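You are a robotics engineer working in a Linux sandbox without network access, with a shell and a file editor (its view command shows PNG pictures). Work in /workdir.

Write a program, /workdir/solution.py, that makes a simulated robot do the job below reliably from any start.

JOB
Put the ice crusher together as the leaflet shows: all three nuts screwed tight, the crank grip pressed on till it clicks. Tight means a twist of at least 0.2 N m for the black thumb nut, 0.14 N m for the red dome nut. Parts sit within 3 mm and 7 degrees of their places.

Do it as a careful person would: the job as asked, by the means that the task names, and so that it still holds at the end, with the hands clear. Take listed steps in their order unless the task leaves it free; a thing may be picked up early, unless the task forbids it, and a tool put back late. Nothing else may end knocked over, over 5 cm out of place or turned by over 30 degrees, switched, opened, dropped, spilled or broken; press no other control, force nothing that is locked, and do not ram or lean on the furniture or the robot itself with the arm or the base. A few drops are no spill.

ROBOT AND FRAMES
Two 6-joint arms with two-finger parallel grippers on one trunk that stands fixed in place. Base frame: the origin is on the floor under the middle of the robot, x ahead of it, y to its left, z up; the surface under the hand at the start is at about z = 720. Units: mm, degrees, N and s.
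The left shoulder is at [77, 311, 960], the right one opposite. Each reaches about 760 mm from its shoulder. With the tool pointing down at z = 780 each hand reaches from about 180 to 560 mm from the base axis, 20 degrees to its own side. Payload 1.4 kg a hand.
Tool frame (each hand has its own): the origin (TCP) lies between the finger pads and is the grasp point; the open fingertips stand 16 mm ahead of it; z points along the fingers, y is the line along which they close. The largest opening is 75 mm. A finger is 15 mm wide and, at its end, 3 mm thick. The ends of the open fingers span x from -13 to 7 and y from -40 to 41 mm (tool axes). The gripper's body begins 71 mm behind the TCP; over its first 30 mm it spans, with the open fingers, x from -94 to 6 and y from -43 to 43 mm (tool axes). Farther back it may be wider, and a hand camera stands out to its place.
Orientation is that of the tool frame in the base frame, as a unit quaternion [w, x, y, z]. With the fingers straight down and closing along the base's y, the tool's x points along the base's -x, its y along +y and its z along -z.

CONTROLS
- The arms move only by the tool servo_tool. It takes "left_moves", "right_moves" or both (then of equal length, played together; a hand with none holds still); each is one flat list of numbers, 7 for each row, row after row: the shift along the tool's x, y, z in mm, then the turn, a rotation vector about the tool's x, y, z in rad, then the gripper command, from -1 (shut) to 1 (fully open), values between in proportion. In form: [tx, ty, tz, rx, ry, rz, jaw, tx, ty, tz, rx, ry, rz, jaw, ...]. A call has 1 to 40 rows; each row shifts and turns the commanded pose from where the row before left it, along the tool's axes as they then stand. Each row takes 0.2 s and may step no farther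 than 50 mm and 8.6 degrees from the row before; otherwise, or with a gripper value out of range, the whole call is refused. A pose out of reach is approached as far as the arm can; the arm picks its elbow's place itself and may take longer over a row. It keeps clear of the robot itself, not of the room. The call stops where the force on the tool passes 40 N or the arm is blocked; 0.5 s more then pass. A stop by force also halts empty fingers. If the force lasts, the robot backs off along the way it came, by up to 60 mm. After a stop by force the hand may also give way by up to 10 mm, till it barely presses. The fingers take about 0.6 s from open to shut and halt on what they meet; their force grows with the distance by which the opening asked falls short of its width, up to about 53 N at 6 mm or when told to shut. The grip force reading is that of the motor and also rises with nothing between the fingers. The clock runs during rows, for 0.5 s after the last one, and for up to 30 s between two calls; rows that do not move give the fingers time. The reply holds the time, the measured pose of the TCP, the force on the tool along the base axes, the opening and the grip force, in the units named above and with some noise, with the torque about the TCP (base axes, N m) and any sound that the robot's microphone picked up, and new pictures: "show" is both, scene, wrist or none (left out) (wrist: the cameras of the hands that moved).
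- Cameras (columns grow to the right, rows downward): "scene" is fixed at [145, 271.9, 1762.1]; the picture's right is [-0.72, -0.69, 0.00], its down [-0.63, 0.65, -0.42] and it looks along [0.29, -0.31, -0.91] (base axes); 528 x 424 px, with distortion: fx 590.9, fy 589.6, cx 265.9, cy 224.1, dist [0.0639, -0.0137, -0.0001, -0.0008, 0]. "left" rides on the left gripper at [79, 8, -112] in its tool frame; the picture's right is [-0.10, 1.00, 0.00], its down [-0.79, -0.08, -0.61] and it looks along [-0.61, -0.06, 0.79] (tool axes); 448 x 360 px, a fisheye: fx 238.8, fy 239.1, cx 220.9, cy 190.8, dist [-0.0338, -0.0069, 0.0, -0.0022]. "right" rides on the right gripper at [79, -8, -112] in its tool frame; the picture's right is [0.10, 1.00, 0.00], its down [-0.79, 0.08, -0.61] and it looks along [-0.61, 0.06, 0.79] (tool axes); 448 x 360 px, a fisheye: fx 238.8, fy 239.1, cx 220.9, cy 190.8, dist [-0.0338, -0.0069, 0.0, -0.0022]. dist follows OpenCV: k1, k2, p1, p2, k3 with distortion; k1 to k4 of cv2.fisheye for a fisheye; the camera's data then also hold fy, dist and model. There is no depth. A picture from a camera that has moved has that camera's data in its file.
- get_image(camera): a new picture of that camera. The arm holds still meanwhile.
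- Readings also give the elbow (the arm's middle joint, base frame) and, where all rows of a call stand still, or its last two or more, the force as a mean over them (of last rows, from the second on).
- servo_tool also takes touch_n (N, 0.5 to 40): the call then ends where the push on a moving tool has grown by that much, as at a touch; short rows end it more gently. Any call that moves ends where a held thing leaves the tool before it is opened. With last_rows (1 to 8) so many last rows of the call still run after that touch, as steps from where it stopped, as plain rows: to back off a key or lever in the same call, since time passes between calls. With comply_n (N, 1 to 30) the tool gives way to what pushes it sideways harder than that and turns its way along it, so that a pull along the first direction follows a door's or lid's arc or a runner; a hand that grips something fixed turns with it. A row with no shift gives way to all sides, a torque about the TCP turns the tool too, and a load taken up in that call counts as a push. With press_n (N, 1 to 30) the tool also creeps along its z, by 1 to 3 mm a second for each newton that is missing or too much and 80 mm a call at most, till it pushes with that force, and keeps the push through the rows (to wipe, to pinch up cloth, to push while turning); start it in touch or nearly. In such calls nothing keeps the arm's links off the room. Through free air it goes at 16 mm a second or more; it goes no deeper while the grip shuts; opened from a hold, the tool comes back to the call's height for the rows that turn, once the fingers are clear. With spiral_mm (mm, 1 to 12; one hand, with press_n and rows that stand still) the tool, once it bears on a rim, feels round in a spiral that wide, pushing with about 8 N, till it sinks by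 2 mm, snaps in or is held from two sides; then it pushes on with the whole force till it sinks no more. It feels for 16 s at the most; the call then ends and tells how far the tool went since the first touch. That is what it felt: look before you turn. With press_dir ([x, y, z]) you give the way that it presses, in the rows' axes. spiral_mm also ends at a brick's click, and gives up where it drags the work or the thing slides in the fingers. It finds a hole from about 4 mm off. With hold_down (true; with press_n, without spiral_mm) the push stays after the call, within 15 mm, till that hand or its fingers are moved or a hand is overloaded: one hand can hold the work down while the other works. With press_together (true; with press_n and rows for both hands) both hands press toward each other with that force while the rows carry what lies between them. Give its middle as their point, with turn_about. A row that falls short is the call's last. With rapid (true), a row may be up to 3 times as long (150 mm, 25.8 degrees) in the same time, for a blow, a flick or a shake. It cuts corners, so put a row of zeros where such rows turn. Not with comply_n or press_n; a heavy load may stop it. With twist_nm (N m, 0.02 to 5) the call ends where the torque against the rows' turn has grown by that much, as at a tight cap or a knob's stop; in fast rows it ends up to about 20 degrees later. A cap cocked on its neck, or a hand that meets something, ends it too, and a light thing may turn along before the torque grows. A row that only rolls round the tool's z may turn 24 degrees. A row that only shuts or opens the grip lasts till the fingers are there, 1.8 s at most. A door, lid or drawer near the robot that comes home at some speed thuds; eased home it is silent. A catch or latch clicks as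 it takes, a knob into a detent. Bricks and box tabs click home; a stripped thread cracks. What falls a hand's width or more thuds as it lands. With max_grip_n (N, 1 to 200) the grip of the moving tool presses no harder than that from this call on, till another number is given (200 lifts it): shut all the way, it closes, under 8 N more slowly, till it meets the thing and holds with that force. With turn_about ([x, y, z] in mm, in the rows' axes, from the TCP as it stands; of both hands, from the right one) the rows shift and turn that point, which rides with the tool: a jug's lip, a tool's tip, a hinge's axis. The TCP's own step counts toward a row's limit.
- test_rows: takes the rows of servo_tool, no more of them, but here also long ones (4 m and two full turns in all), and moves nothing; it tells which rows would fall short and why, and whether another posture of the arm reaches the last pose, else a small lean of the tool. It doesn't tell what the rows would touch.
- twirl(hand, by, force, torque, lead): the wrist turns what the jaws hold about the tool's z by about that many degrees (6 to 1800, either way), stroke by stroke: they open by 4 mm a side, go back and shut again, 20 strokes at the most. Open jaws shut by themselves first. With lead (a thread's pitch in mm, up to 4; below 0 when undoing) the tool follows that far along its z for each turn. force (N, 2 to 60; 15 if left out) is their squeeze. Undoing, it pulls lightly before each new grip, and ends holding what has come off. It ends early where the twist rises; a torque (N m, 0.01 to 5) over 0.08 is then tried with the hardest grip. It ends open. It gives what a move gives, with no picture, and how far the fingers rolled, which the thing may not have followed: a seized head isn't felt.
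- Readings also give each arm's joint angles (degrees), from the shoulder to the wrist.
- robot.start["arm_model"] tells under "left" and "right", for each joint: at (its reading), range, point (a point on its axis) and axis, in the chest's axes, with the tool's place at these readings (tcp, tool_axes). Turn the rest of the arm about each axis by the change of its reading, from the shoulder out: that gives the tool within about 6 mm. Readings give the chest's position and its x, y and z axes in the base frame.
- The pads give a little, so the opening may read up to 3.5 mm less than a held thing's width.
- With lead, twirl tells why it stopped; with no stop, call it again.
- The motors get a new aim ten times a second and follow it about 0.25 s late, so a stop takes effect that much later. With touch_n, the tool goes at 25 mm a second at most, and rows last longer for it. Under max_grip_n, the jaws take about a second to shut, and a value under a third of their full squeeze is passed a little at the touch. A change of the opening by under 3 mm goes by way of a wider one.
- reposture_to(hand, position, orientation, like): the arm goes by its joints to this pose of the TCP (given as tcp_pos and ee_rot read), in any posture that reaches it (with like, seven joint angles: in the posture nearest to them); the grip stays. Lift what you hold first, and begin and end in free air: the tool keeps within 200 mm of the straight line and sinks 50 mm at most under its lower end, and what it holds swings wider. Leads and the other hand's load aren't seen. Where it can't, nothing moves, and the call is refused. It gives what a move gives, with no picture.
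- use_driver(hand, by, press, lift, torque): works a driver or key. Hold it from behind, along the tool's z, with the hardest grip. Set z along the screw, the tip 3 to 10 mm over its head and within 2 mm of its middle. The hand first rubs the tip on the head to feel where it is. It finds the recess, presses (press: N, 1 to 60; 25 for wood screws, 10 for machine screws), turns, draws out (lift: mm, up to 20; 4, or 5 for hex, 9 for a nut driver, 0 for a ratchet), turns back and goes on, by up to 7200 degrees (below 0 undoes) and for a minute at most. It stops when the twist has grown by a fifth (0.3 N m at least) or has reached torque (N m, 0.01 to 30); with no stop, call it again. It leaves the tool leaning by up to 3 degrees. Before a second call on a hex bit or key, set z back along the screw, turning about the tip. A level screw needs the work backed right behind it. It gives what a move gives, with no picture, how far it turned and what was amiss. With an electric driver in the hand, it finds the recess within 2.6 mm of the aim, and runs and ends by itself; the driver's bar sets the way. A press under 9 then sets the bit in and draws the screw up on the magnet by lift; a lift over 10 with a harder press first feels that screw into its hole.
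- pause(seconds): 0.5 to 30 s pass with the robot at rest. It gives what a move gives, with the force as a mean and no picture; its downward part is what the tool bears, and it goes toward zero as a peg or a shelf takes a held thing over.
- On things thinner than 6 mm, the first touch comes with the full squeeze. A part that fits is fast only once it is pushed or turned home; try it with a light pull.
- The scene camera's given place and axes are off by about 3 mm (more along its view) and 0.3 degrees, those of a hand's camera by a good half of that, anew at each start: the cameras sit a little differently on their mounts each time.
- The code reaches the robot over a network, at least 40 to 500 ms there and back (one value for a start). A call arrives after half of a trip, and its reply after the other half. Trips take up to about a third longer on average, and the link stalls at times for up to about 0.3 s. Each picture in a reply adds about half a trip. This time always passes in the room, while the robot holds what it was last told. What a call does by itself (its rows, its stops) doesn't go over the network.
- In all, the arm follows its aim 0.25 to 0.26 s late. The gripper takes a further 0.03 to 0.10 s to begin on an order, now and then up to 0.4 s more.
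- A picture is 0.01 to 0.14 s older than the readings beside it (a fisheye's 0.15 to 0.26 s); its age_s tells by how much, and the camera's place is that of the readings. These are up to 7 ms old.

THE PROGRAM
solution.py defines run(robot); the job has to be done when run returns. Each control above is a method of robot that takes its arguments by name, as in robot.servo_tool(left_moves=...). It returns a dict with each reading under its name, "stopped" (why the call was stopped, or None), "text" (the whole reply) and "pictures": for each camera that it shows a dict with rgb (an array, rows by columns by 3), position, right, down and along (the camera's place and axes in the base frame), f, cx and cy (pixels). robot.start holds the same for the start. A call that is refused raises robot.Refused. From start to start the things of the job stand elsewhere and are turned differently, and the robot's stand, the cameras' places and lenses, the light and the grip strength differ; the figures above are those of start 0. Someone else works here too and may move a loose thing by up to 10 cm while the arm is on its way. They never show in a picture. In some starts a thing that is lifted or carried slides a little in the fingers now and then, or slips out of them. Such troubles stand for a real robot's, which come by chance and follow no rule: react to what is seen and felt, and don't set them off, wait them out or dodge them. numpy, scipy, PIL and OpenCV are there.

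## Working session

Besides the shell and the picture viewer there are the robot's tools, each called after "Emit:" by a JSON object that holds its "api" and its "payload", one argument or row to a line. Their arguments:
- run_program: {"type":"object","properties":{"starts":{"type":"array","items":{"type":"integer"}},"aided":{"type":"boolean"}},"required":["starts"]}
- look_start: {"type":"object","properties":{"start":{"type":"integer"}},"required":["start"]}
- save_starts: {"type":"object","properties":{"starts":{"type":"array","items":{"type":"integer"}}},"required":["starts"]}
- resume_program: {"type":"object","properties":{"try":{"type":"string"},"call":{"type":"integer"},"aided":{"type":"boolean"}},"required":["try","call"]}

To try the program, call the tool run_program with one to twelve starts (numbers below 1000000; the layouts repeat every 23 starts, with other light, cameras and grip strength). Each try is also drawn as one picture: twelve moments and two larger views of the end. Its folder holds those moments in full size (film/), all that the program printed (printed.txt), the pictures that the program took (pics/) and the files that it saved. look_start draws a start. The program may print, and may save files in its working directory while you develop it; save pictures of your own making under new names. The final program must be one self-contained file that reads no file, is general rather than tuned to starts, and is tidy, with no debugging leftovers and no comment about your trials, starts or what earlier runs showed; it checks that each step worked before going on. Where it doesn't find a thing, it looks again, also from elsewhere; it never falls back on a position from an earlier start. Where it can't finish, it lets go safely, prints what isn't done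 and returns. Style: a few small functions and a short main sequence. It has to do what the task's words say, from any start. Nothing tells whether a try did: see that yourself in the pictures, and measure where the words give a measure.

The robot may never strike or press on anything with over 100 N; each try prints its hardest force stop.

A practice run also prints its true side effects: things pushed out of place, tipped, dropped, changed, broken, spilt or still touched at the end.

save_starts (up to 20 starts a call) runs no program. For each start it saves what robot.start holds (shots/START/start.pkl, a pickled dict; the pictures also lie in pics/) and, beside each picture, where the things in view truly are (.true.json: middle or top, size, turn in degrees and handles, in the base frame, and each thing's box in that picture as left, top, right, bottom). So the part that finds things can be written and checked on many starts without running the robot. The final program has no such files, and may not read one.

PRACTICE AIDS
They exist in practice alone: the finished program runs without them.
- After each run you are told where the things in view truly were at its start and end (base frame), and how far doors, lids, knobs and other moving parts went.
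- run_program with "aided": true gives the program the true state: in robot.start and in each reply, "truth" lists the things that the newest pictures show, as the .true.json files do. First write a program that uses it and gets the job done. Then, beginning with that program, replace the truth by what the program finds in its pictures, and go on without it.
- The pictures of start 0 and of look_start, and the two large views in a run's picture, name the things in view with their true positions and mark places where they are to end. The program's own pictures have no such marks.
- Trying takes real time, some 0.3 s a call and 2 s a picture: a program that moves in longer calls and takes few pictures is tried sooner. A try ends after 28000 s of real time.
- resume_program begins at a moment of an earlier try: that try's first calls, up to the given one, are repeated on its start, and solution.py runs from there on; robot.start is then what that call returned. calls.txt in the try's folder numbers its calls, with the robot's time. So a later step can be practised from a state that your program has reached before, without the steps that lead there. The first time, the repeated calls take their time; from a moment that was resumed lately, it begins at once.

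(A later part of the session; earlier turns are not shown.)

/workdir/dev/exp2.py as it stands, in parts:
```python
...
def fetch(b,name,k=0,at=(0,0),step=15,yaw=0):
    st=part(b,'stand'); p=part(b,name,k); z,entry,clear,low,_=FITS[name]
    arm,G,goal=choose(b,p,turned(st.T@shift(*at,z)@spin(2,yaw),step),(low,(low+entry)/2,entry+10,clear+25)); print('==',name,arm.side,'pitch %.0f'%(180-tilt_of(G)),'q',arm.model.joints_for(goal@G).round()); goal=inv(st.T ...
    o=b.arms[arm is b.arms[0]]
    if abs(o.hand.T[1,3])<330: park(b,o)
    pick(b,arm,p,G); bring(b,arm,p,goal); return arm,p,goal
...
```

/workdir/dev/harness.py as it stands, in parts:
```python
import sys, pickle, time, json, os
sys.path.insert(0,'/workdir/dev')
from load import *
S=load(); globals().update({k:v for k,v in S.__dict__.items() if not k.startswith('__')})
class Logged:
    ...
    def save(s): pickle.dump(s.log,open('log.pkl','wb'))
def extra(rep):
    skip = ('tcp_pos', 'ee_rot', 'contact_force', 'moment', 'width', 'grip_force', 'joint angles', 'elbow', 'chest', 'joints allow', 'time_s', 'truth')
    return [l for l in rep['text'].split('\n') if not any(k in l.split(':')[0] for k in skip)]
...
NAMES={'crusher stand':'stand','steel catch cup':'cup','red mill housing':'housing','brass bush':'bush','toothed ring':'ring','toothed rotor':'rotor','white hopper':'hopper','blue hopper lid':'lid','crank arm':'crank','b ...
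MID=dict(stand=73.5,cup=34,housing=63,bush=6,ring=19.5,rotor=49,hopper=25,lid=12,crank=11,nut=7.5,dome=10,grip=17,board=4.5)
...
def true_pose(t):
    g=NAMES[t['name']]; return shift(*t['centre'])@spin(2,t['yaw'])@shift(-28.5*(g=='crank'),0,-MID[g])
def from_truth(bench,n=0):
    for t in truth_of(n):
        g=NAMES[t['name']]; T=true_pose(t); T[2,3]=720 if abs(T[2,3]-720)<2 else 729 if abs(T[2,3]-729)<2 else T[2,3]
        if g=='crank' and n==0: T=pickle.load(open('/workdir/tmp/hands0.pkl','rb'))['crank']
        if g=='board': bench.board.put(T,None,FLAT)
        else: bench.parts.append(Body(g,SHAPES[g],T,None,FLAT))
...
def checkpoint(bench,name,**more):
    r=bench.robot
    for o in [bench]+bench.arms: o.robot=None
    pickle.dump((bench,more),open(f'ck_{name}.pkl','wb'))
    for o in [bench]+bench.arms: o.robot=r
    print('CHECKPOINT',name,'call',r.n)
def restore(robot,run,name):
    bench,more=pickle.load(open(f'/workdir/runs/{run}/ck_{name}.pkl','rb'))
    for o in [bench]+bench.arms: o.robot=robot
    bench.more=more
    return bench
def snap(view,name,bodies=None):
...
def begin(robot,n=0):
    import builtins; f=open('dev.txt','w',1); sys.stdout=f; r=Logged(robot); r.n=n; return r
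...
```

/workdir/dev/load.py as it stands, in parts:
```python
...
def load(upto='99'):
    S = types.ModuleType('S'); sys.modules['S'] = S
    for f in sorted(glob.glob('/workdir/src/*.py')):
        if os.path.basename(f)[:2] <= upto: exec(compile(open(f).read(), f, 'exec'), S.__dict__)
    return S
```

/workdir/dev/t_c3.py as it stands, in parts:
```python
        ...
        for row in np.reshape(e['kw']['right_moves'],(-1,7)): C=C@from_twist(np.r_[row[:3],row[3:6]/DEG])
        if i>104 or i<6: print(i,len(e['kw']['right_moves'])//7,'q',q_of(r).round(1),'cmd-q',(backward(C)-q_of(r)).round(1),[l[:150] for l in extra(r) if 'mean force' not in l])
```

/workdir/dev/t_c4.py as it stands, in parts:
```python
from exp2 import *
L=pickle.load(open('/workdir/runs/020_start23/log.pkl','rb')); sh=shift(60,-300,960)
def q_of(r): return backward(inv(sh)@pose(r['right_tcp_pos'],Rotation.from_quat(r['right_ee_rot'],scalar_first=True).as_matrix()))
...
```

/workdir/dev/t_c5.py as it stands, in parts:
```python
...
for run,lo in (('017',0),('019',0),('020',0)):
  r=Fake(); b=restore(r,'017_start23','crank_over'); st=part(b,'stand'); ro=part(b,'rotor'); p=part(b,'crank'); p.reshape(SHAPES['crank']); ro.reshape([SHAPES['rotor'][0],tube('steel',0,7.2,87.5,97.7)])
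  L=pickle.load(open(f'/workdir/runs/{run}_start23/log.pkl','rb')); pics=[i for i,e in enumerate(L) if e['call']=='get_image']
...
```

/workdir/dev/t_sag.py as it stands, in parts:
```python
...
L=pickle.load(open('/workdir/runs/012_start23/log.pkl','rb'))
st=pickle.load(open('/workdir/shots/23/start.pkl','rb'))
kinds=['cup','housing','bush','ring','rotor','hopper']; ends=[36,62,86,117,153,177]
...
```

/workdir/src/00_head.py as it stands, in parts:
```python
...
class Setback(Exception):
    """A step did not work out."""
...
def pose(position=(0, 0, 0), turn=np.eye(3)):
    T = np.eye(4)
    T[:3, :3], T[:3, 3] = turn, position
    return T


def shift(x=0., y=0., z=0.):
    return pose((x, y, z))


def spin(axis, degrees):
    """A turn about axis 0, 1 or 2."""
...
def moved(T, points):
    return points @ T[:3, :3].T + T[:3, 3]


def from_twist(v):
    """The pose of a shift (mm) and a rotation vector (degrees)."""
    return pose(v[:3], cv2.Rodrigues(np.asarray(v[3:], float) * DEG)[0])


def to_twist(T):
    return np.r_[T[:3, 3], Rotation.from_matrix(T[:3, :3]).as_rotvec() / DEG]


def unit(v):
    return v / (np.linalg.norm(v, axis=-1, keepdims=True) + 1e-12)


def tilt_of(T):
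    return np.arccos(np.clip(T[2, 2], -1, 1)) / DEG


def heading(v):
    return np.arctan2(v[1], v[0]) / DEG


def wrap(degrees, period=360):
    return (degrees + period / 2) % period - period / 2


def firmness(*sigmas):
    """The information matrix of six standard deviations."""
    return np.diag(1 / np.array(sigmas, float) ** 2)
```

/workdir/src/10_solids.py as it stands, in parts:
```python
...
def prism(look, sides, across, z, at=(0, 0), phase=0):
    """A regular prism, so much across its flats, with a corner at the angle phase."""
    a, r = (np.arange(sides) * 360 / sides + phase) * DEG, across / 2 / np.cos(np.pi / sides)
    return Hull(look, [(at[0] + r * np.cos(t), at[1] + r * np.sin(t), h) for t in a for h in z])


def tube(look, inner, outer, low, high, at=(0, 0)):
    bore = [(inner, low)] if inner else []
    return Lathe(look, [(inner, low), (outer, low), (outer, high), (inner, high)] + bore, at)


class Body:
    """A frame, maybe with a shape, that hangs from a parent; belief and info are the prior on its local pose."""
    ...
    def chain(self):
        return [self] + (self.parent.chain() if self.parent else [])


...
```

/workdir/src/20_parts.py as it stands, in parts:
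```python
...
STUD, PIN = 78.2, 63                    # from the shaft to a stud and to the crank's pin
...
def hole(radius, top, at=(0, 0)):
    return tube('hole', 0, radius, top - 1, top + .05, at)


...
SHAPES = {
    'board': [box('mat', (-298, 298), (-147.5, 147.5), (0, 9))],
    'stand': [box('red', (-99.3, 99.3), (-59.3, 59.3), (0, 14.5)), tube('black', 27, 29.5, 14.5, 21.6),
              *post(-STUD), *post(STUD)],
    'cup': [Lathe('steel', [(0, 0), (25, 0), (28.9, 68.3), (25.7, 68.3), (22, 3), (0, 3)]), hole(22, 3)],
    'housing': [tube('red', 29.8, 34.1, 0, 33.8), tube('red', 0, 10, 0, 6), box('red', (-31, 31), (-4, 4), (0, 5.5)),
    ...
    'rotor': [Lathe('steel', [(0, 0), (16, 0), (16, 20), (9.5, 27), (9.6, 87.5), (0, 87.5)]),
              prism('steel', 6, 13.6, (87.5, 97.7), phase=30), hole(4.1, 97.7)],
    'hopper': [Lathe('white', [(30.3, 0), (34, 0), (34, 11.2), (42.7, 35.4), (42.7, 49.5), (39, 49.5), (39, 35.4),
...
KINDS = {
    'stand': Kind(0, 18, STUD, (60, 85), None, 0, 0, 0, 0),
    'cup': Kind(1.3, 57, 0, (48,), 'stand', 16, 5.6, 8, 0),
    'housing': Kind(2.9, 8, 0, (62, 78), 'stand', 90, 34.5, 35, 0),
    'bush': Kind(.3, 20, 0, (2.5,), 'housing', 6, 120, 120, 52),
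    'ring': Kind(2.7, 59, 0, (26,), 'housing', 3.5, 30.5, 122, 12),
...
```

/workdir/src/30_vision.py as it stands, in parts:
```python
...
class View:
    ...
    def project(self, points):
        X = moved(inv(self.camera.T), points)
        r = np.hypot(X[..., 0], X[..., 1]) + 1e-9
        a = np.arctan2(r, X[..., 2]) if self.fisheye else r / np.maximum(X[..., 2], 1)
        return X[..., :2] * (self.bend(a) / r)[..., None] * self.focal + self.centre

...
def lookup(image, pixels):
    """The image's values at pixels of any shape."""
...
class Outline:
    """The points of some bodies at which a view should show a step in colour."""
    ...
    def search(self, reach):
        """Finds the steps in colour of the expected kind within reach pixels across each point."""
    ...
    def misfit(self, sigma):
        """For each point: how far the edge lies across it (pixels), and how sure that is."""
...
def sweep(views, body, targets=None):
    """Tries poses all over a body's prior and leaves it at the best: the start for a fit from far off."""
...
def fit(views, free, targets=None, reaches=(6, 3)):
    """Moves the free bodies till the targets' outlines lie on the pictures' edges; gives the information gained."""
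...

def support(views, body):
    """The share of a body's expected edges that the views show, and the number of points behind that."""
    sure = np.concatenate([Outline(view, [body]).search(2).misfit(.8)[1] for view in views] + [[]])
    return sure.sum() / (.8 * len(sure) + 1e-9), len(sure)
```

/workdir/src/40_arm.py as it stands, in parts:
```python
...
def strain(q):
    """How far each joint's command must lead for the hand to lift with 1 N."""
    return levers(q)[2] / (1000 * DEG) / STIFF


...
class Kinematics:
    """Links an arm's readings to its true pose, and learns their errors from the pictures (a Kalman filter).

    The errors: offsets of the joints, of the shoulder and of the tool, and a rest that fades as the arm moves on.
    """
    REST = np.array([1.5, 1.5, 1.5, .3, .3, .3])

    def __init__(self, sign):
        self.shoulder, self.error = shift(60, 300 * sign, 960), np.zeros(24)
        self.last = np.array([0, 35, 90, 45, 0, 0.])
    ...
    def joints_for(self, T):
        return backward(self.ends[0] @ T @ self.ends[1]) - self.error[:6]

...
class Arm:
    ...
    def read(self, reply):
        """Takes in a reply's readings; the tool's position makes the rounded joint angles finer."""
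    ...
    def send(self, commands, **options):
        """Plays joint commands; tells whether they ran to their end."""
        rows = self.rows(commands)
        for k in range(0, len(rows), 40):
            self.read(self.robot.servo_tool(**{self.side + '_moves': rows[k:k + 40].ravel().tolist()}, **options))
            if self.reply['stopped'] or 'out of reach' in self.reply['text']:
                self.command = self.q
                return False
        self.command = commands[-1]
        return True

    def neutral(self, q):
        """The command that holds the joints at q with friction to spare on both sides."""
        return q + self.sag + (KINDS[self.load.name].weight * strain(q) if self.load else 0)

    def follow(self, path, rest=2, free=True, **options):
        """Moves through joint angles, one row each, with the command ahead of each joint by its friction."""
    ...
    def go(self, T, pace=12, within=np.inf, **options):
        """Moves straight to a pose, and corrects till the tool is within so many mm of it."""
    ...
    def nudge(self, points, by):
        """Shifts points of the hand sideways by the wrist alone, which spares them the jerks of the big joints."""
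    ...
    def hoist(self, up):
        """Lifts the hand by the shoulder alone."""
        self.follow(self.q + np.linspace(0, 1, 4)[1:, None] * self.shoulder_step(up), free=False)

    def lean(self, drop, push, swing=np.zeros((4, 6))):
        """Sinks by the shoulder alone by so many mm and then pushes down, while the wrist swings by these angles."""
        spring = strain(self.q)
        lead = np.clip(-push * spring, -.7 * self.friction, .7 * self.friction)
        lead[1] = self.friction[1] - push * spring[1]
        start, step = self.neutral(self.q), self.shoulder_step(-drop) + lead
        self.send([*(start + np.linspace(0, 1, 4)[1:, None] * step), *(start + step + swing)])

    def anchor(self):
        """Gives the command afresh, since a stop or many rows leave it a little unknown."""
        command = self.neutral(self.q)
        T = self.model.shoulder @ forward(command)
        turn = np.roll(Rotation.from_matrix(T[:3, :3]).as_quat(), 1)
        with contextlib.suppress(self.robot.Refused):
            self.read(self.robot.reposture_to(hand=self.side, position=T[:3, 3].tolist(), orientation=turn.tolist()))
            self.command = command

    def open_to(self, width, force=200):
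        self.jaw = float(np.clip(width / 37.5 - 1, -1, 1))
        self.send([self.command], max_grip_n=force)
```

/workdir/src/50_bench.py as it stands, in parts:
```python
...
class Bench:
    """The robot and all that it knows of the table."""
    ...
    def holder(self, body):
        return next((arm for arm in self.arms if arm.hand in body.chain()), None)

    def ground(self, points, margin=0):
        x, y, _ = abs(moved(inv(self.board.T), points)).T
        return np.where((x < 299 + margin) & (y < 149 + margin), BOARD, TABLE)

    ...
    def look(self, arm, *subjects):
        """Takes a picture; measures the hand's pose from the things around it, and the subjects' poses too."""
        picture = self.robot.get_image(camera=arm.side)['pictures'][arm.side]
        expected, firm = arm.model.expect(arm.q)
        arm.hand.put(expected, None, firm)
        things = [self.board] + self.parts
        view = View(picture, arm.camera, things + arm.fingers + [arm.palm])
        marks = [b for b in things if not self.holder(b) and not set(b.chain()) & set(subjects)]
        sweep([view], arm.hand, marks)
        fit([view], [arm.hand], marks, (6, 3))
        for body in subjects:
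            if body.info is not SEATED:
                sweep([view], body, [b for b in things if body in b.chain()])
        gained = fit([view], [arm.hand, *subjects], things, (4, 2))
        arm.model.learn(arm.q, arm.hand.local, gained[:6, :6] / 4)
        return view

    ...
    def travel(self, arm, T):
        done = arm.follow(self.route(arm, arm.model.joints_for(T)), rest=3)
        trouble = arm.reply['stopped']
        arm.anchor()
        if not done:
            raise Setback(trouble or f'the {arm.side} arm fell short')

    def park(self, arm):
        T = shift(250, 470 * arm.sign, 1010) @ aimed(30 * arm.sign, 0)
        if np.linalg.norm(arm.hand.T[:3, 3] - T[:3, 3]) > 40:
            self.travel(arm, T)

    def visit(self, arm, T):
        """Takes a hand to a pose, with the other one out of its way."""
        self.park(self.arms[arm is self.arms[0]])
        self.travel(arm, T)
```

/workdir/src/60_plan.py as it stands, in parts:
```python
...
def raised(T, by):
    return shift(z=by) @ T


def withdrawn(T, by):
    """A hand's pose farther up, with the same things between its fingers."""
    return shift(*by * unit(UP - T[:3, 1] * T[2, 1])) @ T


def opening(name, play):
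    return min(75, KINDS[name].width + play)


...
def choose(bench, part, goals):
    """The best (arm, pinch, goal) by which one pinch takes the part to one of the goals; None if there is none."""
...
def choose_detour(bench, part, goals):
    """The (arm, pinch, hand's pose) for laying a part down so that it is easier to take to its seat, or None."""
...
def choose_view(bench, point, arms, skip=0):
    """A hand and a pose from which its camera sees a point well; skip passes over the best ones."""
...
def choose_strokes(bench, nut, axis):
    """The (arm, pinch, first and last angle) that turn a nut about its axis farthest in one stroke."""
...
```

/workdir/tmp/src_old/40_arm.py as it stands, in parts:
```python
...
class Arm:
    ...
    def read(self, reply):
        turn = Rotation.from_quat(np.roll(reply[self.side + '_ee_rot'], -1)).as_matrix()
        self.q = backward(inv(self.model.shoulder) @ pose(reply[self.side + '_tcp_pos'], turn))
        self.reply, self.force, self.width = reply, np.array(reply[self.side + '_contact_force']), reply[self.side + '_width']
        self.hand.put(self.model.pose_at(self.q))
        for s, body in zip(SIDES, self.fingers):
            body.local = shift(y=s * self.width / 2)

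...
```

```bash
cd /workdir; python3 - <<'E'
p='src/20_parts.py'; s=open(p).read()
s=s.replace("prism('steel', 6, 13.6, (87.5, 97.7), phase=30), hole(4.1, 97.7)]","tube('steel', 0, 7.3, 87.5, 97.7), hole(4.1, 97.7)]")
open(p,'w').write(s)
p='src/30_vision.py'; s=open(p).read()
s=s.replace('''def support(views, body):
    """The share of a body's expected edges that the views show, and the number of points behind that."""
    sure = np.concatenate([Outline(view, [body]).search(2).misfit(.8)[1] for view in views] + [[]])
    return sure.sum() / (.8 * len(sure) + 1e-9), len(sure)
''','''def support(views, *bodies):
    """The share of the bodies' expected edges that the views show; a few points count for little."""
    sure = np.concatenate([Outline(view, bodies).search(2).misfit(.8)[1] for view in views] + [[]])
    return sure.sum() / (.8 * len(sure) + 5)

''')
open(p,'w').write(s)
E
cat > src/70_hands.py <<'E'
# ---------------------------------------------------------------- taking parts and laying them down

SURE = .16                              # the least support for a thing that is really there


def glance(bench, arm, part):
    """Measures a part's pose afresh."""
    view = bench.look(arm, part)
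    if support([view], part) < SURE:
        raise Setback(f'the {part.name} is not where it should be')
    if part.parent is None:
        bench.lay(part, part.T, view.camera.T[:3, 3])


def holds(arm, part):
    return max(KINDS[part.name].width - 6, .3) < arm.width < KINDS[part.name].width + 4


def take(bench, arm, part, pinch):
    """Pinches a part and lifts it."""
    lift = HOVER if part.parent is None else KINDS[part.name].clear + 20
    arm.jaw = opening(part.name, 26) / 37.5 - 1
    bench.visit(arm, withdrawn(part.T @ pinch, lift))
    glance(bench, arm, part)
    arm.go(withdrawn(part.T @ pinch, 14), within=2.5)
    glance(bench, arm, part)
    arm.go(part.T @ pinch, 6, within=2)
    arm.open_to(0)
    if not holds(arm, part):
        raise Setback(f'the fingers missed the {part.name}')
    miss, across = to_twist(inv(arm.hand.T) @ part.T @ pinch), np.cross([0, 1, 0], pinch[2, :3])
    miss[1], miss[3:] = 0, miss[3:] - across * (across @ miss[3:])      # the pads centre it and square it up
    part.put(from_twist(miss) @ inv(pinch), arm.hand, IN_HAND)
    arm.load = part
    if not arm.go(raised(arm.hand.T, lift)) or not holds(arm, part):
        raise Setback(f'the {part.name} did not come up')
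    glance(bench, arm, part)
    part.put(part.local, arm.hand, IN_HAND)


def let_go(arm, name, up):
    """Opens the fingers and draws them away."""
    arm.open_to(max(opening(name, 14), arm.width))
    arm.load = None
    arm.go(withdrawn(arm.hand.T, up))


def set_down(bench, arm, T):
    """Lays the held part down where it touches the table with the hand at T."""
    part = arm.load
    bench.travel(arm, raised(T, 30))
    glance(bench, arm, part)
    skin = moved(T @ part.local, part.skin)
    T = raised(T, (bench.ground(skin) - skin[:, 2]).max())
    arm.go(raised(T, 6), within=3)
    arm.go(T, 3, free=False)
    bench.lay(part, settled(part))
    let_go(arm, part.name, HOVER)
    part.info = firmness(5, 5, 1, 1, 1, 8)
    glance(bench, arm, part)


def settled(part):
    """The pose into which a part tips when it is let go: on its foot, on its side or on its head."""
    axis, tilt = part.T[:3, 2], tilt_of(part.T)
    by = (90 * round(tilt / 90) - tilt) * unit(np.cross(UP, axis))
    middle = moved(part.T, part.middle)
    return from_twist(np.r_[middle, by]) @ shift(*-middle) @ part.T


def fetch(bench, part, goals):
    """Gets a part into a hand, by way of the table if it must be turned or passed over; gives the hand and the goal."""
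    for _ in range(4):
        plan = choose(bench, part, goals)
        if plan:
            take(bench, plan[0], part, plan[1])
            return plan[0], plan[2]
        plan = choose_detour(bench, part, goals)
        if not plan:
            break
        take(bench, plan[0], part, plan[1])
        set_down(bench, plan[0], plan[2])
    raise Setback(f'no hand can take the {part.name} to its place')


# ---------------------------------------------------------------- fitting parts

PUSH = 2.2
ASIDES = ((0, 0), (0, 0), (-1.3, 0), (1.3, 0), (0, 0), (0, 1.3), (0, -1.3), (-2.6, 0), (2.6, 0), (0, 0))
MOUTHS = {'housing': [(-STUD, 0, 22), (STUD, 0, 22)], 'hopper': [(-STUD, 0, 0), (STUD, 0, 0)]}


def zigzag(sway, roll=0):
    """Swings of the wrist's joints that rub a part sideways over a rim."""
    swing, time = np.zeros((27, 6)), np.arange(1, 25) * 2 * np.pi
    swing[:24, 4], swing[:24, 5] = np.linspace(.6, 1, 24) * sway * np.sin(time / 8), roll * np.sin(time / 12)
    return swing


class Fitting:
    """A held part on its way to its seat."""

    def __init__(self, bench, arm, seat):
        self.bench, self.arm, self.part, self.seat = bench, arm, arm.load, seat
        self.kind, self.mouths = KINDS[self.part.name], np.array(MOUTHS.get(self.part.name, [(0, 0, 0)]), float)

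    def over(self, rise):
        """The hand's pose with the part so far over its seat."""
        return raised(self.seat.T, rise) @ inv(self.part.local)

    def misses(self):
        """From the part's holes to where they belong."""
        return moved(self.seat.T, self.mouths) - moved(self.part.T, self.mouths)

    def rise(self):
        return -self.misses()[:, 2].min()

    def look(self):
        view = watch(self.bench, self.arm, self.seat, self.part)
        if not holds(self.arm, self.part) or support([view], self.part) < SURE * .7:
            raise Setback(f'the {self.part.name} has slipped')
        return view

    def approach(self):
        self.bench.travel(self.arm, self.over(self.kind.clear + 22))
        view = self.look()
        if self.kind.clear > self.kind.entry + 15:
            self.arm.go(self.over(self.kind.clear + 10), 8, within=2)
        return view

    def hover(self):
        self.arm.go(self.over(self.kind.entry + 6), 8, within=2)
        self.arm.anchor()
        return self.look()

    def align(self, aside):
        """Brings the holes over their places, but so many mm outward and sideways."""
        offset = (spin(2, self.arm.q[0]) @ shift(*aside))[:3, 3]
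        for _ in range(5):
            if np.hypot(*(self.misses() + offset)[:, :2].T).max() > .6:
                self.arm.nudge(moved(self.part.T, self.mouths), self.misses() + offset)

    def touch(self):
        """A picture hardly tells how far off the part is; but now it bears on a rim of known height."""
        ray = unit(self.part.T[:3, 3] - self.arm.camera.T[:3, 3])
        slide = ray * np.clip((self.kind.entry - .2 - self.rise()) / ray[2], -5, 5)
        own = np.r_[ray @ self.part.T[:3, :3], 0, 0, 0]
        self.part.put(inv(self.arm.hand.T) @ shift(*slide) @ self.part.T, self.arm.hand, IN_HAND + 8 * np.outer(own, own))

    def sunk(self):
        """Whether the part has gone on; if it seems so, it must also go deeper."""
        if self.rise() < self.kind.entry - 1.5:
            self.arm.lean(min(self.rise() - self.kind.release, 5), PUSH + 1)
        return self.rise() < self.kind.entry - 3.5

    def peck(self, aside, roll=0):
        """One try at setting the part on; it is lifted again if that fails."""
        self.align(aside)
        self.arm.lean(self.rise() - self.kind.entry, PUSH)
        if self.sunk():
            return True
        self.look()
        if len(self.mouths) == 1 and self.rise() > self.kind.entry - 2.5:
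            self.touch()
        if np.hypot(*self.misses()[:, :2].T).max() < 2.5:
            self.arm.lean(0, PUSH, zigzag(2, roll))
            if self.sunk():
                return True
        self.arm.hoist(self.kind.entry + 4 - self.rise())
        if not 0 < self.rise() - self.kind.entry < 10 or np.hypot(*self.misses()[:, :2].T).max() > 6:
            self.hover()
        return False

    def enter(self):
        self.hover()
        if not any(self.peck(aside) for aside in ASIDES):
            raise Setback(f'the {self.part.name} does not go on')

    def lower(self):
        for _ in range(3):
            self.arm.go(self.over(self.kind.release - 2), 5, free=False)
            if self.rise() < self.kind.release + 2.5:
                break
            self.arm.lean(0, PUSH + 1, zigzag(2))

    def release(self, rise=0):
        """Lets go, and checks that the part then sits so far over its seat."""
        self.part.put(raised(self.seat.local, rise), self.seat.parent, SEATED)
        let_go(self.arm, self.part.name, max(50, self.kind.clear - self.kind.release + 15))
        check_seat(self.bench, self.arm, self.part, self.seat, rise)


def watch(bench, arm, seat, part):
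    """Measures the assembly under a seat, and the part that belongs there."""
    stand = bench.part('stand')
    view = bench.look(arm, *seat.parent.chain(), part)
    if support([view], *[b for b in bench.parts if stand in b.chain()]) < SURE:
        raise Setback('the stand is not where it should be')
    stand.belief = stand.local
    return view


def check_seat(bench, arm, part, seat, rise=0):
    """Makes sure that a part sits so far over its seat; else it is noted where it hangs."""
    for attempt in range(3):
        if attempt:
            arm, T = choose_view(bench, moved(seat.T, part.middle * 1.6 * UP), [arm], attempt - 1)
            bench.visit(arm, T)
        part.put(raised(seat.local, rise), seat.parent, firmness(.7, .7, 3, 2, 2, 3))
        view = watch(bench, arm, seat, part)
        off = to_twist(inv(part.belief) @ part.local)
        if support([view], part) > SURE and abs(off[2]) < 2.2 and np.hypot(*off[3:5]) < 5:
            return part.put(part.belief @ spin(2, off[5]), seat.parent, SEATED)
    poses = []
    for height in np.arange(0, KINDS[part.name].entry + 3, 6):
        part.put(raised(seat.local, height), seat.parent, firmness(2, 2, 3, 5, 5, 5))
        sweep([view], part, [part])
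        fit([view], [part], [part], (4, 2))
        poses.append((support([view], part), part.local))
    part.put(max(poses, key=lambda pair: pair[0])[1], seat.parent, LEANING)
    raise Setback(f'the {part.name} does not sit right')


def hex_corners(view, rotor):
    """For each heading from 0 to 59 degrees: how clearly the rotor's hexagon shows an edge there."""
    toward = heading(view.camera.T[:3, 3] - rotor.T[:3, 3])
    angles = (toward + wrap(np.arange(60) - toward, 60) + np.array([-7, 7])[:, None, None]) * DEG
    points = np.stack(np.broadcast_arrays(7.8 * np.cos(angles), 7.8 * np.sin(angles), np.arange(89.5, 96)[:, None]), -1)
    before, after = np.median(lookup(view.rgb, view.project(points + rotor.T[:3, 3])), axis=1)
    return np.linalg.norm(after - before, axis=1)


def engage(fitting, view):
    """Sets the crank on the rotor's hexagon, and then turns it along the stand."""
    seat, rotor, arm = fitting.seat, fitting.seat.parent, fitting.arm
    straight, corners = seat.local, hex_corners(view, rotor) + hex_corners(fitting.hover(), rotor)
    phase = corners.argmax() + 30 - heading(seat.T[:2, 0])
    for trial in (0, 0, 10, -10, 20, -20, 30, 0):
        seat.local = straight @ spin(2, wrap(phase + trial, 60))
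        fitting.hover()
        if any(fitting.peck(aside, 4) for aside in ASIDES[:3]):
            fitting.lower()
            seat.local = straight
            arm.go(fitting.over(0), 3, free=False)
            return
    raise Setback('the crank does not go on')


def press(fitting):
    """Pushes the grip down, harder and harder, till it clicks."""
    arm = fitting.arm
    for force in range(4, 40, 3):
        arm.bear(force)
        if 'click' in arm.reply['text']:
            break
    clicked = 'click' in arm.reply['text']
    arm.bear(0)
    if not clicked:
        raise Setback('the grip does not click')


# ---------------------------------------------------------------- screwing

TIGHT = {'nut': .34, 'dome': .24}       # N m beyond the joints' friction, with a margin


class Screwing:
    """A hand that turns a nut down its thread, stroke by stroke."""

    def __init__(self, bench, nut, seat):
        self.bench, self.nut, self.seat, self.idle = bench, nut, seat, [.08]
        plan = choose_strokes(bench, nut, shift(*seat.T[:3, 3]))
        if not plan:
            raise Setback(f'no hand can turn the {nut.name}')
        self.arm, self.pinch, self.first, self.last = plan

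    def hold(self, angle, rise=0):
        return shift(*self.seat.T[:2, 3], self.nut.T[2, 3] + rise) @ spin(2, angle) @ self.pinch

    def swing(self, start, end, rise, **options):
        angles = np.linspace(start, end, int(abs(end - start) / 7.5) + 2)[1:]
        return self.arm.follow([self.arm.model.joints_for(self.hold(a, rise)) for a in angles], **options)

    def measure(self):
        self.nut.put(shift(*self.seat.local[:2, 3], self.nut.local[2, 3]), self.seat.parent, firmness(.5, .5, 1.5, 1, 1, 3))
        if support([watch(self.bench, self.arm, self.seat, self.nut)], self.nut) < SURE * .7:
            raise Setback(f'the {self.nut.name} has come off')
        self.nut.local[2, 3] = np.clip(self.nut.local[2, 3], self.seat.local[2, 3], self.seat.local[2, 3] + 8)

    def reach(self):
        self.arm.jaw = opening(self.nut.name, 12) / 37.5 - 1
        self.bench.visit(self.arm, self.hold(self.first, 30))
        self.measure()

    def grip(self, force):
        self.arm.go(self.hold(self.first, 1.5), 6, within=2)
        self.arm.open_to(0, force)

    def go_back(self):
        """Lets go and swings to where a stroke begins."""
        self.arm.open_to(opening(self.nut.name, 12))
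        turn = heading((self.arm.hand.T @ inv(self.pinch))[:2, 0])
        middle = (self.first + self.last) / 2
        self.swing(middle + wrap(turn - middle), self.first, 2)
        self.arm.anchor()

    def stroke(self):
        """A light stroke; tells whether the nut ran free all the way."""
        self.grip(15)
        free = self.swing(self.first, self.last, 0, free=False, twist_nm=.12)
        self.idle += [self.arm.twist] * free
        return free

    def wring(self):
        """A slow and firm stroke; tells whether the nut got tight."""
        self.grip(40)
        wanted = TIGHT[self.nut.name] + np.clip(np.median(self.idle), 0, .2)
        for angle in np.arange(self.first - 4, max(self.last, self.first - 90), -4):
            self.arm.follow([self.arm.model.joints_for(self.hold(angle, 1))], free=False)
            if self.arm.twist > wanted:
                self.arm.send([self.arm.q])
                return True
        return False

    def run(self):
        self.reach()
        for count in range(1, int(4500 / (self.first - self.last))):
            free = self.stroke()
            self.go_back()
            if not free:
                if self.wring():
                    let_go(self.arm, self.nut.name, 50)
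                    return check_seat(self.bench, self.arm, self.nut, self.seat)
                self.go_back()
            if count % 3 == 0 or not free:
                self.measure()
        raise Setback(f'the {self.nut.name} does not get tight')


def mount(bench, part, x=0):
    """Takes a part to its seat, x along the part beneath, and makes it fast."""
    kind, stand = KINDS[part.name], bench.part('stand')
    seat = Body('seat', local=shift(x, 0, kind.seat), parent=bench.part(kind.base))
    turns = (0, 180) if part.name in ('housing', 'hopper', 'crank') else TURNS
    arm, goal = fetch(bench, part, [pose(seat.T[:3, 3], stand.T[:3, :3]) @ spin(2, turn) for turn in turns])
    seat.local = seat.local @ spin(2, heading((inv(seat.T) @ goal)[:2, 0]))
    fitting = Fitting(bench, arm, seat)
    view = fitting.approach()
    if part.name == 'crank':
        engage(fitting, view)
    else:
        fitting.enter()
        press(fitting) if part.name == 'grip' else fitting.lower()
    fitting.release(kind.release if part.name in TIGHT else 0)
    if part.name in TIGHT:
        Screwing(bench, part, seat).run()


E
python3 - <<'E'
p='/workdir/src/40_arm.py'; s=open(p).read()
s=s.replace('''    def anchor(self):''','''    def bear(self, push):
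        """Pushes straight down on what the hand touches."""
        goal = self.neutral(self.q) - push * strain(self.q) + [0, self.friction[1] * (push > 0), 0, 0, 0, 0]
        self.send([*np.linspace(self.command, goal, 5)[1:], goal, goal])

    def anchor(self):''')
open(p,'w').write(s)
E
cat > dev/trace.py <<'E'
"""wraps the program's functions with terse logging"""
from harness import *
import functools
def truth_for(b,p):
    for e in b.robot.log[::-1]:
        if e['call']=='get_image':
            c=moved(p.T,np.array([31.5*(p.name=='crank'),0,MID[p.name]])); ts=[t for t in e['rep'].get('truth') or [] if NAMES.get(t['name'])==p.name]
            if not ts: return None,None
            t=min(ts,key=lambda t:np.linalg.norm(t['centre']-c)); return t,c-t['centre']
def f1(v): return '['+' '.join('%.1f'%x for x in np.ravel(v))+']'
def wrap_(owner,name,before=None,after=None):
    f=getattr(owner,name)
    @functools.wraps(f)
    def g(*a,**k):
        if before: before(*a,**k)
        r=f(*a,**k)
        if after: after(r,*a,**k)
        return r
    setattr(owner,name,g)
def now(b): return 'c%d t%.0f'%(b.robot.n,max(a.reply['time_s'] for a in b.arms))
def after_look(v,b,arm,*subs):
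    who=sys._getframe(2).f_code.co_name
    if who=='watch': who=sys._getframe(3).f_code.co_name+'<'+sys._getframe(4).f_code.co_name
    s='  look %s %s %s'%(now(b),who,arm.side[0])
    if subs:
        p=subs[-1]; t,e=truth_for(b,p); ray=unit(p.T[:3,3]-v.camera.T[:3,3])
        s+=' %s sup %.2f d%s'%(p.name,support([v],p),f1(to_twist(inv(p.belief)@p.local)))
        if t: s+=' err%s tilt %d/%.0f'%(f1(e),t['tilt'],tilt_of(p.T))+(' yaw %.0f'%wrap(heading(p.T[:2,0])-t['yaw'],180) if p.name in('housing','hopper','crank') else '')
        if len(subs)>1: st=b.part('stand'); s+=' st %.2f'%support([v],*[x for x in b.parts if st in x.chain()]); t,e=truth_for(b,st); s+=f1(e[:2]) if t else ''
    print(s)
    b.robot.log[-1]['state']=dict(n=b.robot.n,who=who,cam=v.camera.T,hand=arm.hand.T,width=arm.width,side=arm.side,board=b.board.T,parts=[(p.name,p.T,bool(b.holder(p))) for p in b.parts],sub=b.parts.index(subs[-1]) if subs and subs[-1] in b.parts else None)
wrap_(S.Bench,'look',None,after_look)
def after_send(r,arm,*a,**k):
    x=[l[:110] for l in extra(arm.reply) if 'mean force' not in l and 'stops so far' not in l and 'torque grew' not in l]
    if x: print('  !',sys._getframe(2).f_code.co_name,'c%d'%arm.robot.n,*x)
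wrap_(S.Arm,'send',None,after_send)
wrap_(S,'take',lambda b,arm,p,G: print(' take',p.name,now(b),arm.side,'pitch %.0f'%(180-tilt_of(G)),'at',f1(p.T[:3,3]),'q',arm.model.joints_for(p.T@G).round()),lambda r,b,arm,p,G: print('  width',arm.width))
wrap_(S.Fitting,'approach',None,lambda r,f: print('  q',f.arm.q.round()))
def after_lean(r,arm,drop,push,swing=None):
    f=sys._getframe(2).f_locals.get('self')
    if isinstance(f,S.Fitting): m=f.misses(); print('   %s %s rise %.1f'%('zig' if swing is not None else 'lean',f1(m[:,:2]),f.rise()-f.kind.entry))
wrap_(S.Arm,'lean',None,after_lean)
wrap_(S.Fitting,'touch',None,lambda r,f: print('   touch',f1(f.misses()[:,:2])))
wrap_(S.Fitting,'lower',None,lambda r,f: print('   lowered %.1f'%f.rise()))
def after_bear(r,arm,push):
    f=sys._getframe(2).f_locals.get('fitting')
    if f: print('   bear',push,f1(f.misses()),'F',arm.force if hasattr(arm,'force') else arm.reply[arm.side+'_contact_force'])
wrap_(S.Arm,'bear',None,after_bear)
wrap_(S.Screwing,'reach',lambda s: print('  screw',s.arm.side,'pitch %.0f'%(180-tilt_of(s.pinch)),s.first,s.last))
wrap_(S.Screwing,'stroke',None,lambda r,s: print('   stroke',r,'M %.2f w %.1f'%(s.arm.twist,s.arm.width)))
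def after_wring(r,s): print('   wring',r,now(s.bench),[e['rep'][s.arm.side+'_moment'][2] for e in s.bench.robot.log[-14:] if e['call']=='servo_tool'])
wrap_(S.Screwing,'wring',None,after_wring)
wrap_(S,'mount',lambda b,p,x=0: print('==',p.name,now(b)))
def port(old,robot):
    """a new Bench from an old checkpoint"""
    b=S.Bench(robot); b.board.put(old.board.T,None,S.FLAT); m={}
    for a,o in zip(b.arms,old.arms): a.model=o.model; a.camera.local=o.camera.local; a.friction=o.friction; a.command=o.command; a.jaw=o.jaw; a.read(robot.start); m[o.hand]=a.hand
    for p in old.parts: m[p]=Body(p.name,SHAPES[p.name]); b.parts.append(m[p])
    for p in old.parts:
        if p.parent is None: m[p].put(p.T,None,S.FLAT)
        elif p.parent.name=='hand': m[p].put(p.local,m[p.parent],S.IN_HAND); b.holder(m[p]).load=m[p]
    for p in old.parts:
        if p.parent is not None and p.parent.name=='stand':
            k=S.KINDS[p.name]; base=b.part(k.base); L=inv(base.T)@b.part('stand').T@p.belief; m[p].put(shift(L[0,3]*(p.name=='nut'),0,k.seat)@spin(2,heading(L[:2,0])),base,S.SEATED)
    return b
E
python3 - <<'E'
p='/workdir/dev/harness.py'; s=open(p).read()
s=s.replace("shift(-28.5*(g=='crank')","shift(-31.5*(g=='crank')").replace("T[2,3]=720 if abs(T[2,3]-720)<2 else 729 if abs(T[2,3]-729)<2 else T[2,3]\n","T[2,3]=720 if abs(T[2,3]-720)<2 else 729 if abs(T[2,3]-729)<2 else T[2,3]\n")
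s=s.replace("def restore(robot,run,name):\n    bench,more=pickle.load(open(f'/workdir/runs/{run}/ck_{name}.pkl','rb'))\n","def restore(robot,run,name):\n    bench,more=pickle.load(open(f'/workdir/runs/{run}/ck_{name}.pkl','rb'))\n    for p in bench.parts:\n        if p.info is not None and np.array_equal(p.info,getattr(S,'SEATED',0)): p.info=S.SEATED\n")
open(p,'w').write(s)
E
cat > solution.py <<'E'
import sys; sys.path.insert(0,'/workdir/dev')
from trace import *
E
mv dev/trace.py dev/tr.py
cat > solution.py <<'E'
import sys; sys.path.insert(0,'/workdir/dev')
from tr import *
def run(robot):
    robot=begin(robot,400); old=restore(robot,'017_start23','crank_over'); b=port(old,robot); arm=b.arms[1]
    try:
        arm.anchor(); ro=b.part('rotor'); seat=Body('seat',local=shift(0,0,88)@spin(2,90-heading(ro.T[:2,0])),parent=ro)
        f=S.Fitting(b,arm,seat); S.engage(f,f.approach()); f.release(); checkpoint(b,'crank')
        S.mount(b,b.part('dome')); checkpoint(b,'dome')
        S.mount(b,b.part('grip'),PIN); checkpoint(b,'grip')
        b.park(b.arms[0]); b.park(b.arms[1])
    finally: robot.save()
E
python3 - <<'E'
import sys; sys.path.insert(0,'/workdir/dev')
from tr import *
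class R: pass
L=pickle.load(open('/workdir/runs/020_start23/log.pkl','rb')); r=R(); r.start=dict(L[0]['rep']); r.start['pictures']=pickle.load(open('/workdir/shots/23/start.pkl','rb'))['pictures']
old=restore(r,'017_start23','crank_over'); b=port(old,r)
for p in b.parts: print(p.name,p.T[:3,3],p.parent and p.parent.name)
c=b.part('crank'); b.arms[1].load=None; c.put(shift(0,0,88)@spin(2,90-heading(b.part('rotor').T[:2,0])),b.part('rotor'),SEATED)
for n,x in (('dome',0),('grip',PIN)):
    t=time.time(); p=b.part(n); s=c.T@shift(x,0,KINDS[n].seat); a,G,g=choose(b,p,[s@spin(2,t) for t in TURNS]); print(a.side,180-tilt_of(G),a.model.joints_for(g@G),time.time()-t)
    p.put(inv(c.T)@s,c,SEATED)
    if n=='dome': t=time.time(); a,G,f,l=choose_strokes(b,p,shift(*s[:3,3])); print(a.side,180-tilt_of(G),f,l,time.time()-t)
t=time.time(); print(choose_view(b,s[:3,3],b.arms),time.time()-t)
E
```

```text
stand [481.48  14.77 728.99] None
cup [481.48  14.78 744.99] stand
housing [481.47  14.82 818.99] stand
bush [481.47  14.82 824.99] housing
ring [481.47  14.82 822.49] housing
rotor [481.46  14.82 836.99] housing
hopper [481.46  14.83 852.99] stand
lid [481.46  14.85 896.99] rotor
crank [476.87   3.2  960.67] hand
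nut [481.84 -63.36 864.53] stand
nut [481.08  92.46 864.46] stand
dome [ 236. -173.  720.] None
grip [587. 120. 720.] None
left 42.0 [-33.75  24.83  88.12  25.79   0.49  -3.18] 0.9099962711334229
left 42.0 25 -90 0.4616382122039795
left 30.0 [-26.48  27.47  76.71  46.55  -3.86   2.62] 1.1178359985351562
(<S.Arm object at 0x7f140f1d8050>, array([[ -0.68,   0.47,   0.57, 464.28],
       [  0.36,   0.88,  -0.3 ,  86.92],
       [ -0.64,   0.  ,  -0.77, 995.2 ],
       [  0.  ,   0.  ,   0.  ,   1.  ]])) 0.1937403678894043
```

```bash
cd /workdir; ls; wc -l src/*; cat solution.py | tail -40
```

```text
dev
pics
runs
shots
solution.py
src
start0
tmp
   83 src/00_head.py
  156 src/10_solids.py
   80 src/20_parts.py
  183 src/30_vision.py
  214 src/40_arm.py
  123 src/50_bench.py
  163 src/60_plan.py
  358 src/70_hands.py
 1360 total
import sys; sys.path.insert(0,'/workdir/dev')
from tr import *
def run(robot):
    robot=begin(robot,400); old=restore(robot,'017_start23','crank_over'); b=port(old,robot); arm=b.arms[1]
    try:
        arm.anchor(); ro=b.part('rotor'); seat=Body('seat',local=shift(0,0,88)@spin(2,90-heading(ro.T[:2,0])),parent=ro)
        f=S.Fitting(b,arm,seat); S.engage(f,f.approach()); f.release(); checkpoint(b,'crank')
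        S.mount(b,b.part('dome')); checkpoint(b,'dome')
        S.mount(b,b.part('grip'),PIN); checkpoint(b,'grip')
        b.park(b.arms[0]); b.park(b.arms[1])
    finally: robot.save()
```

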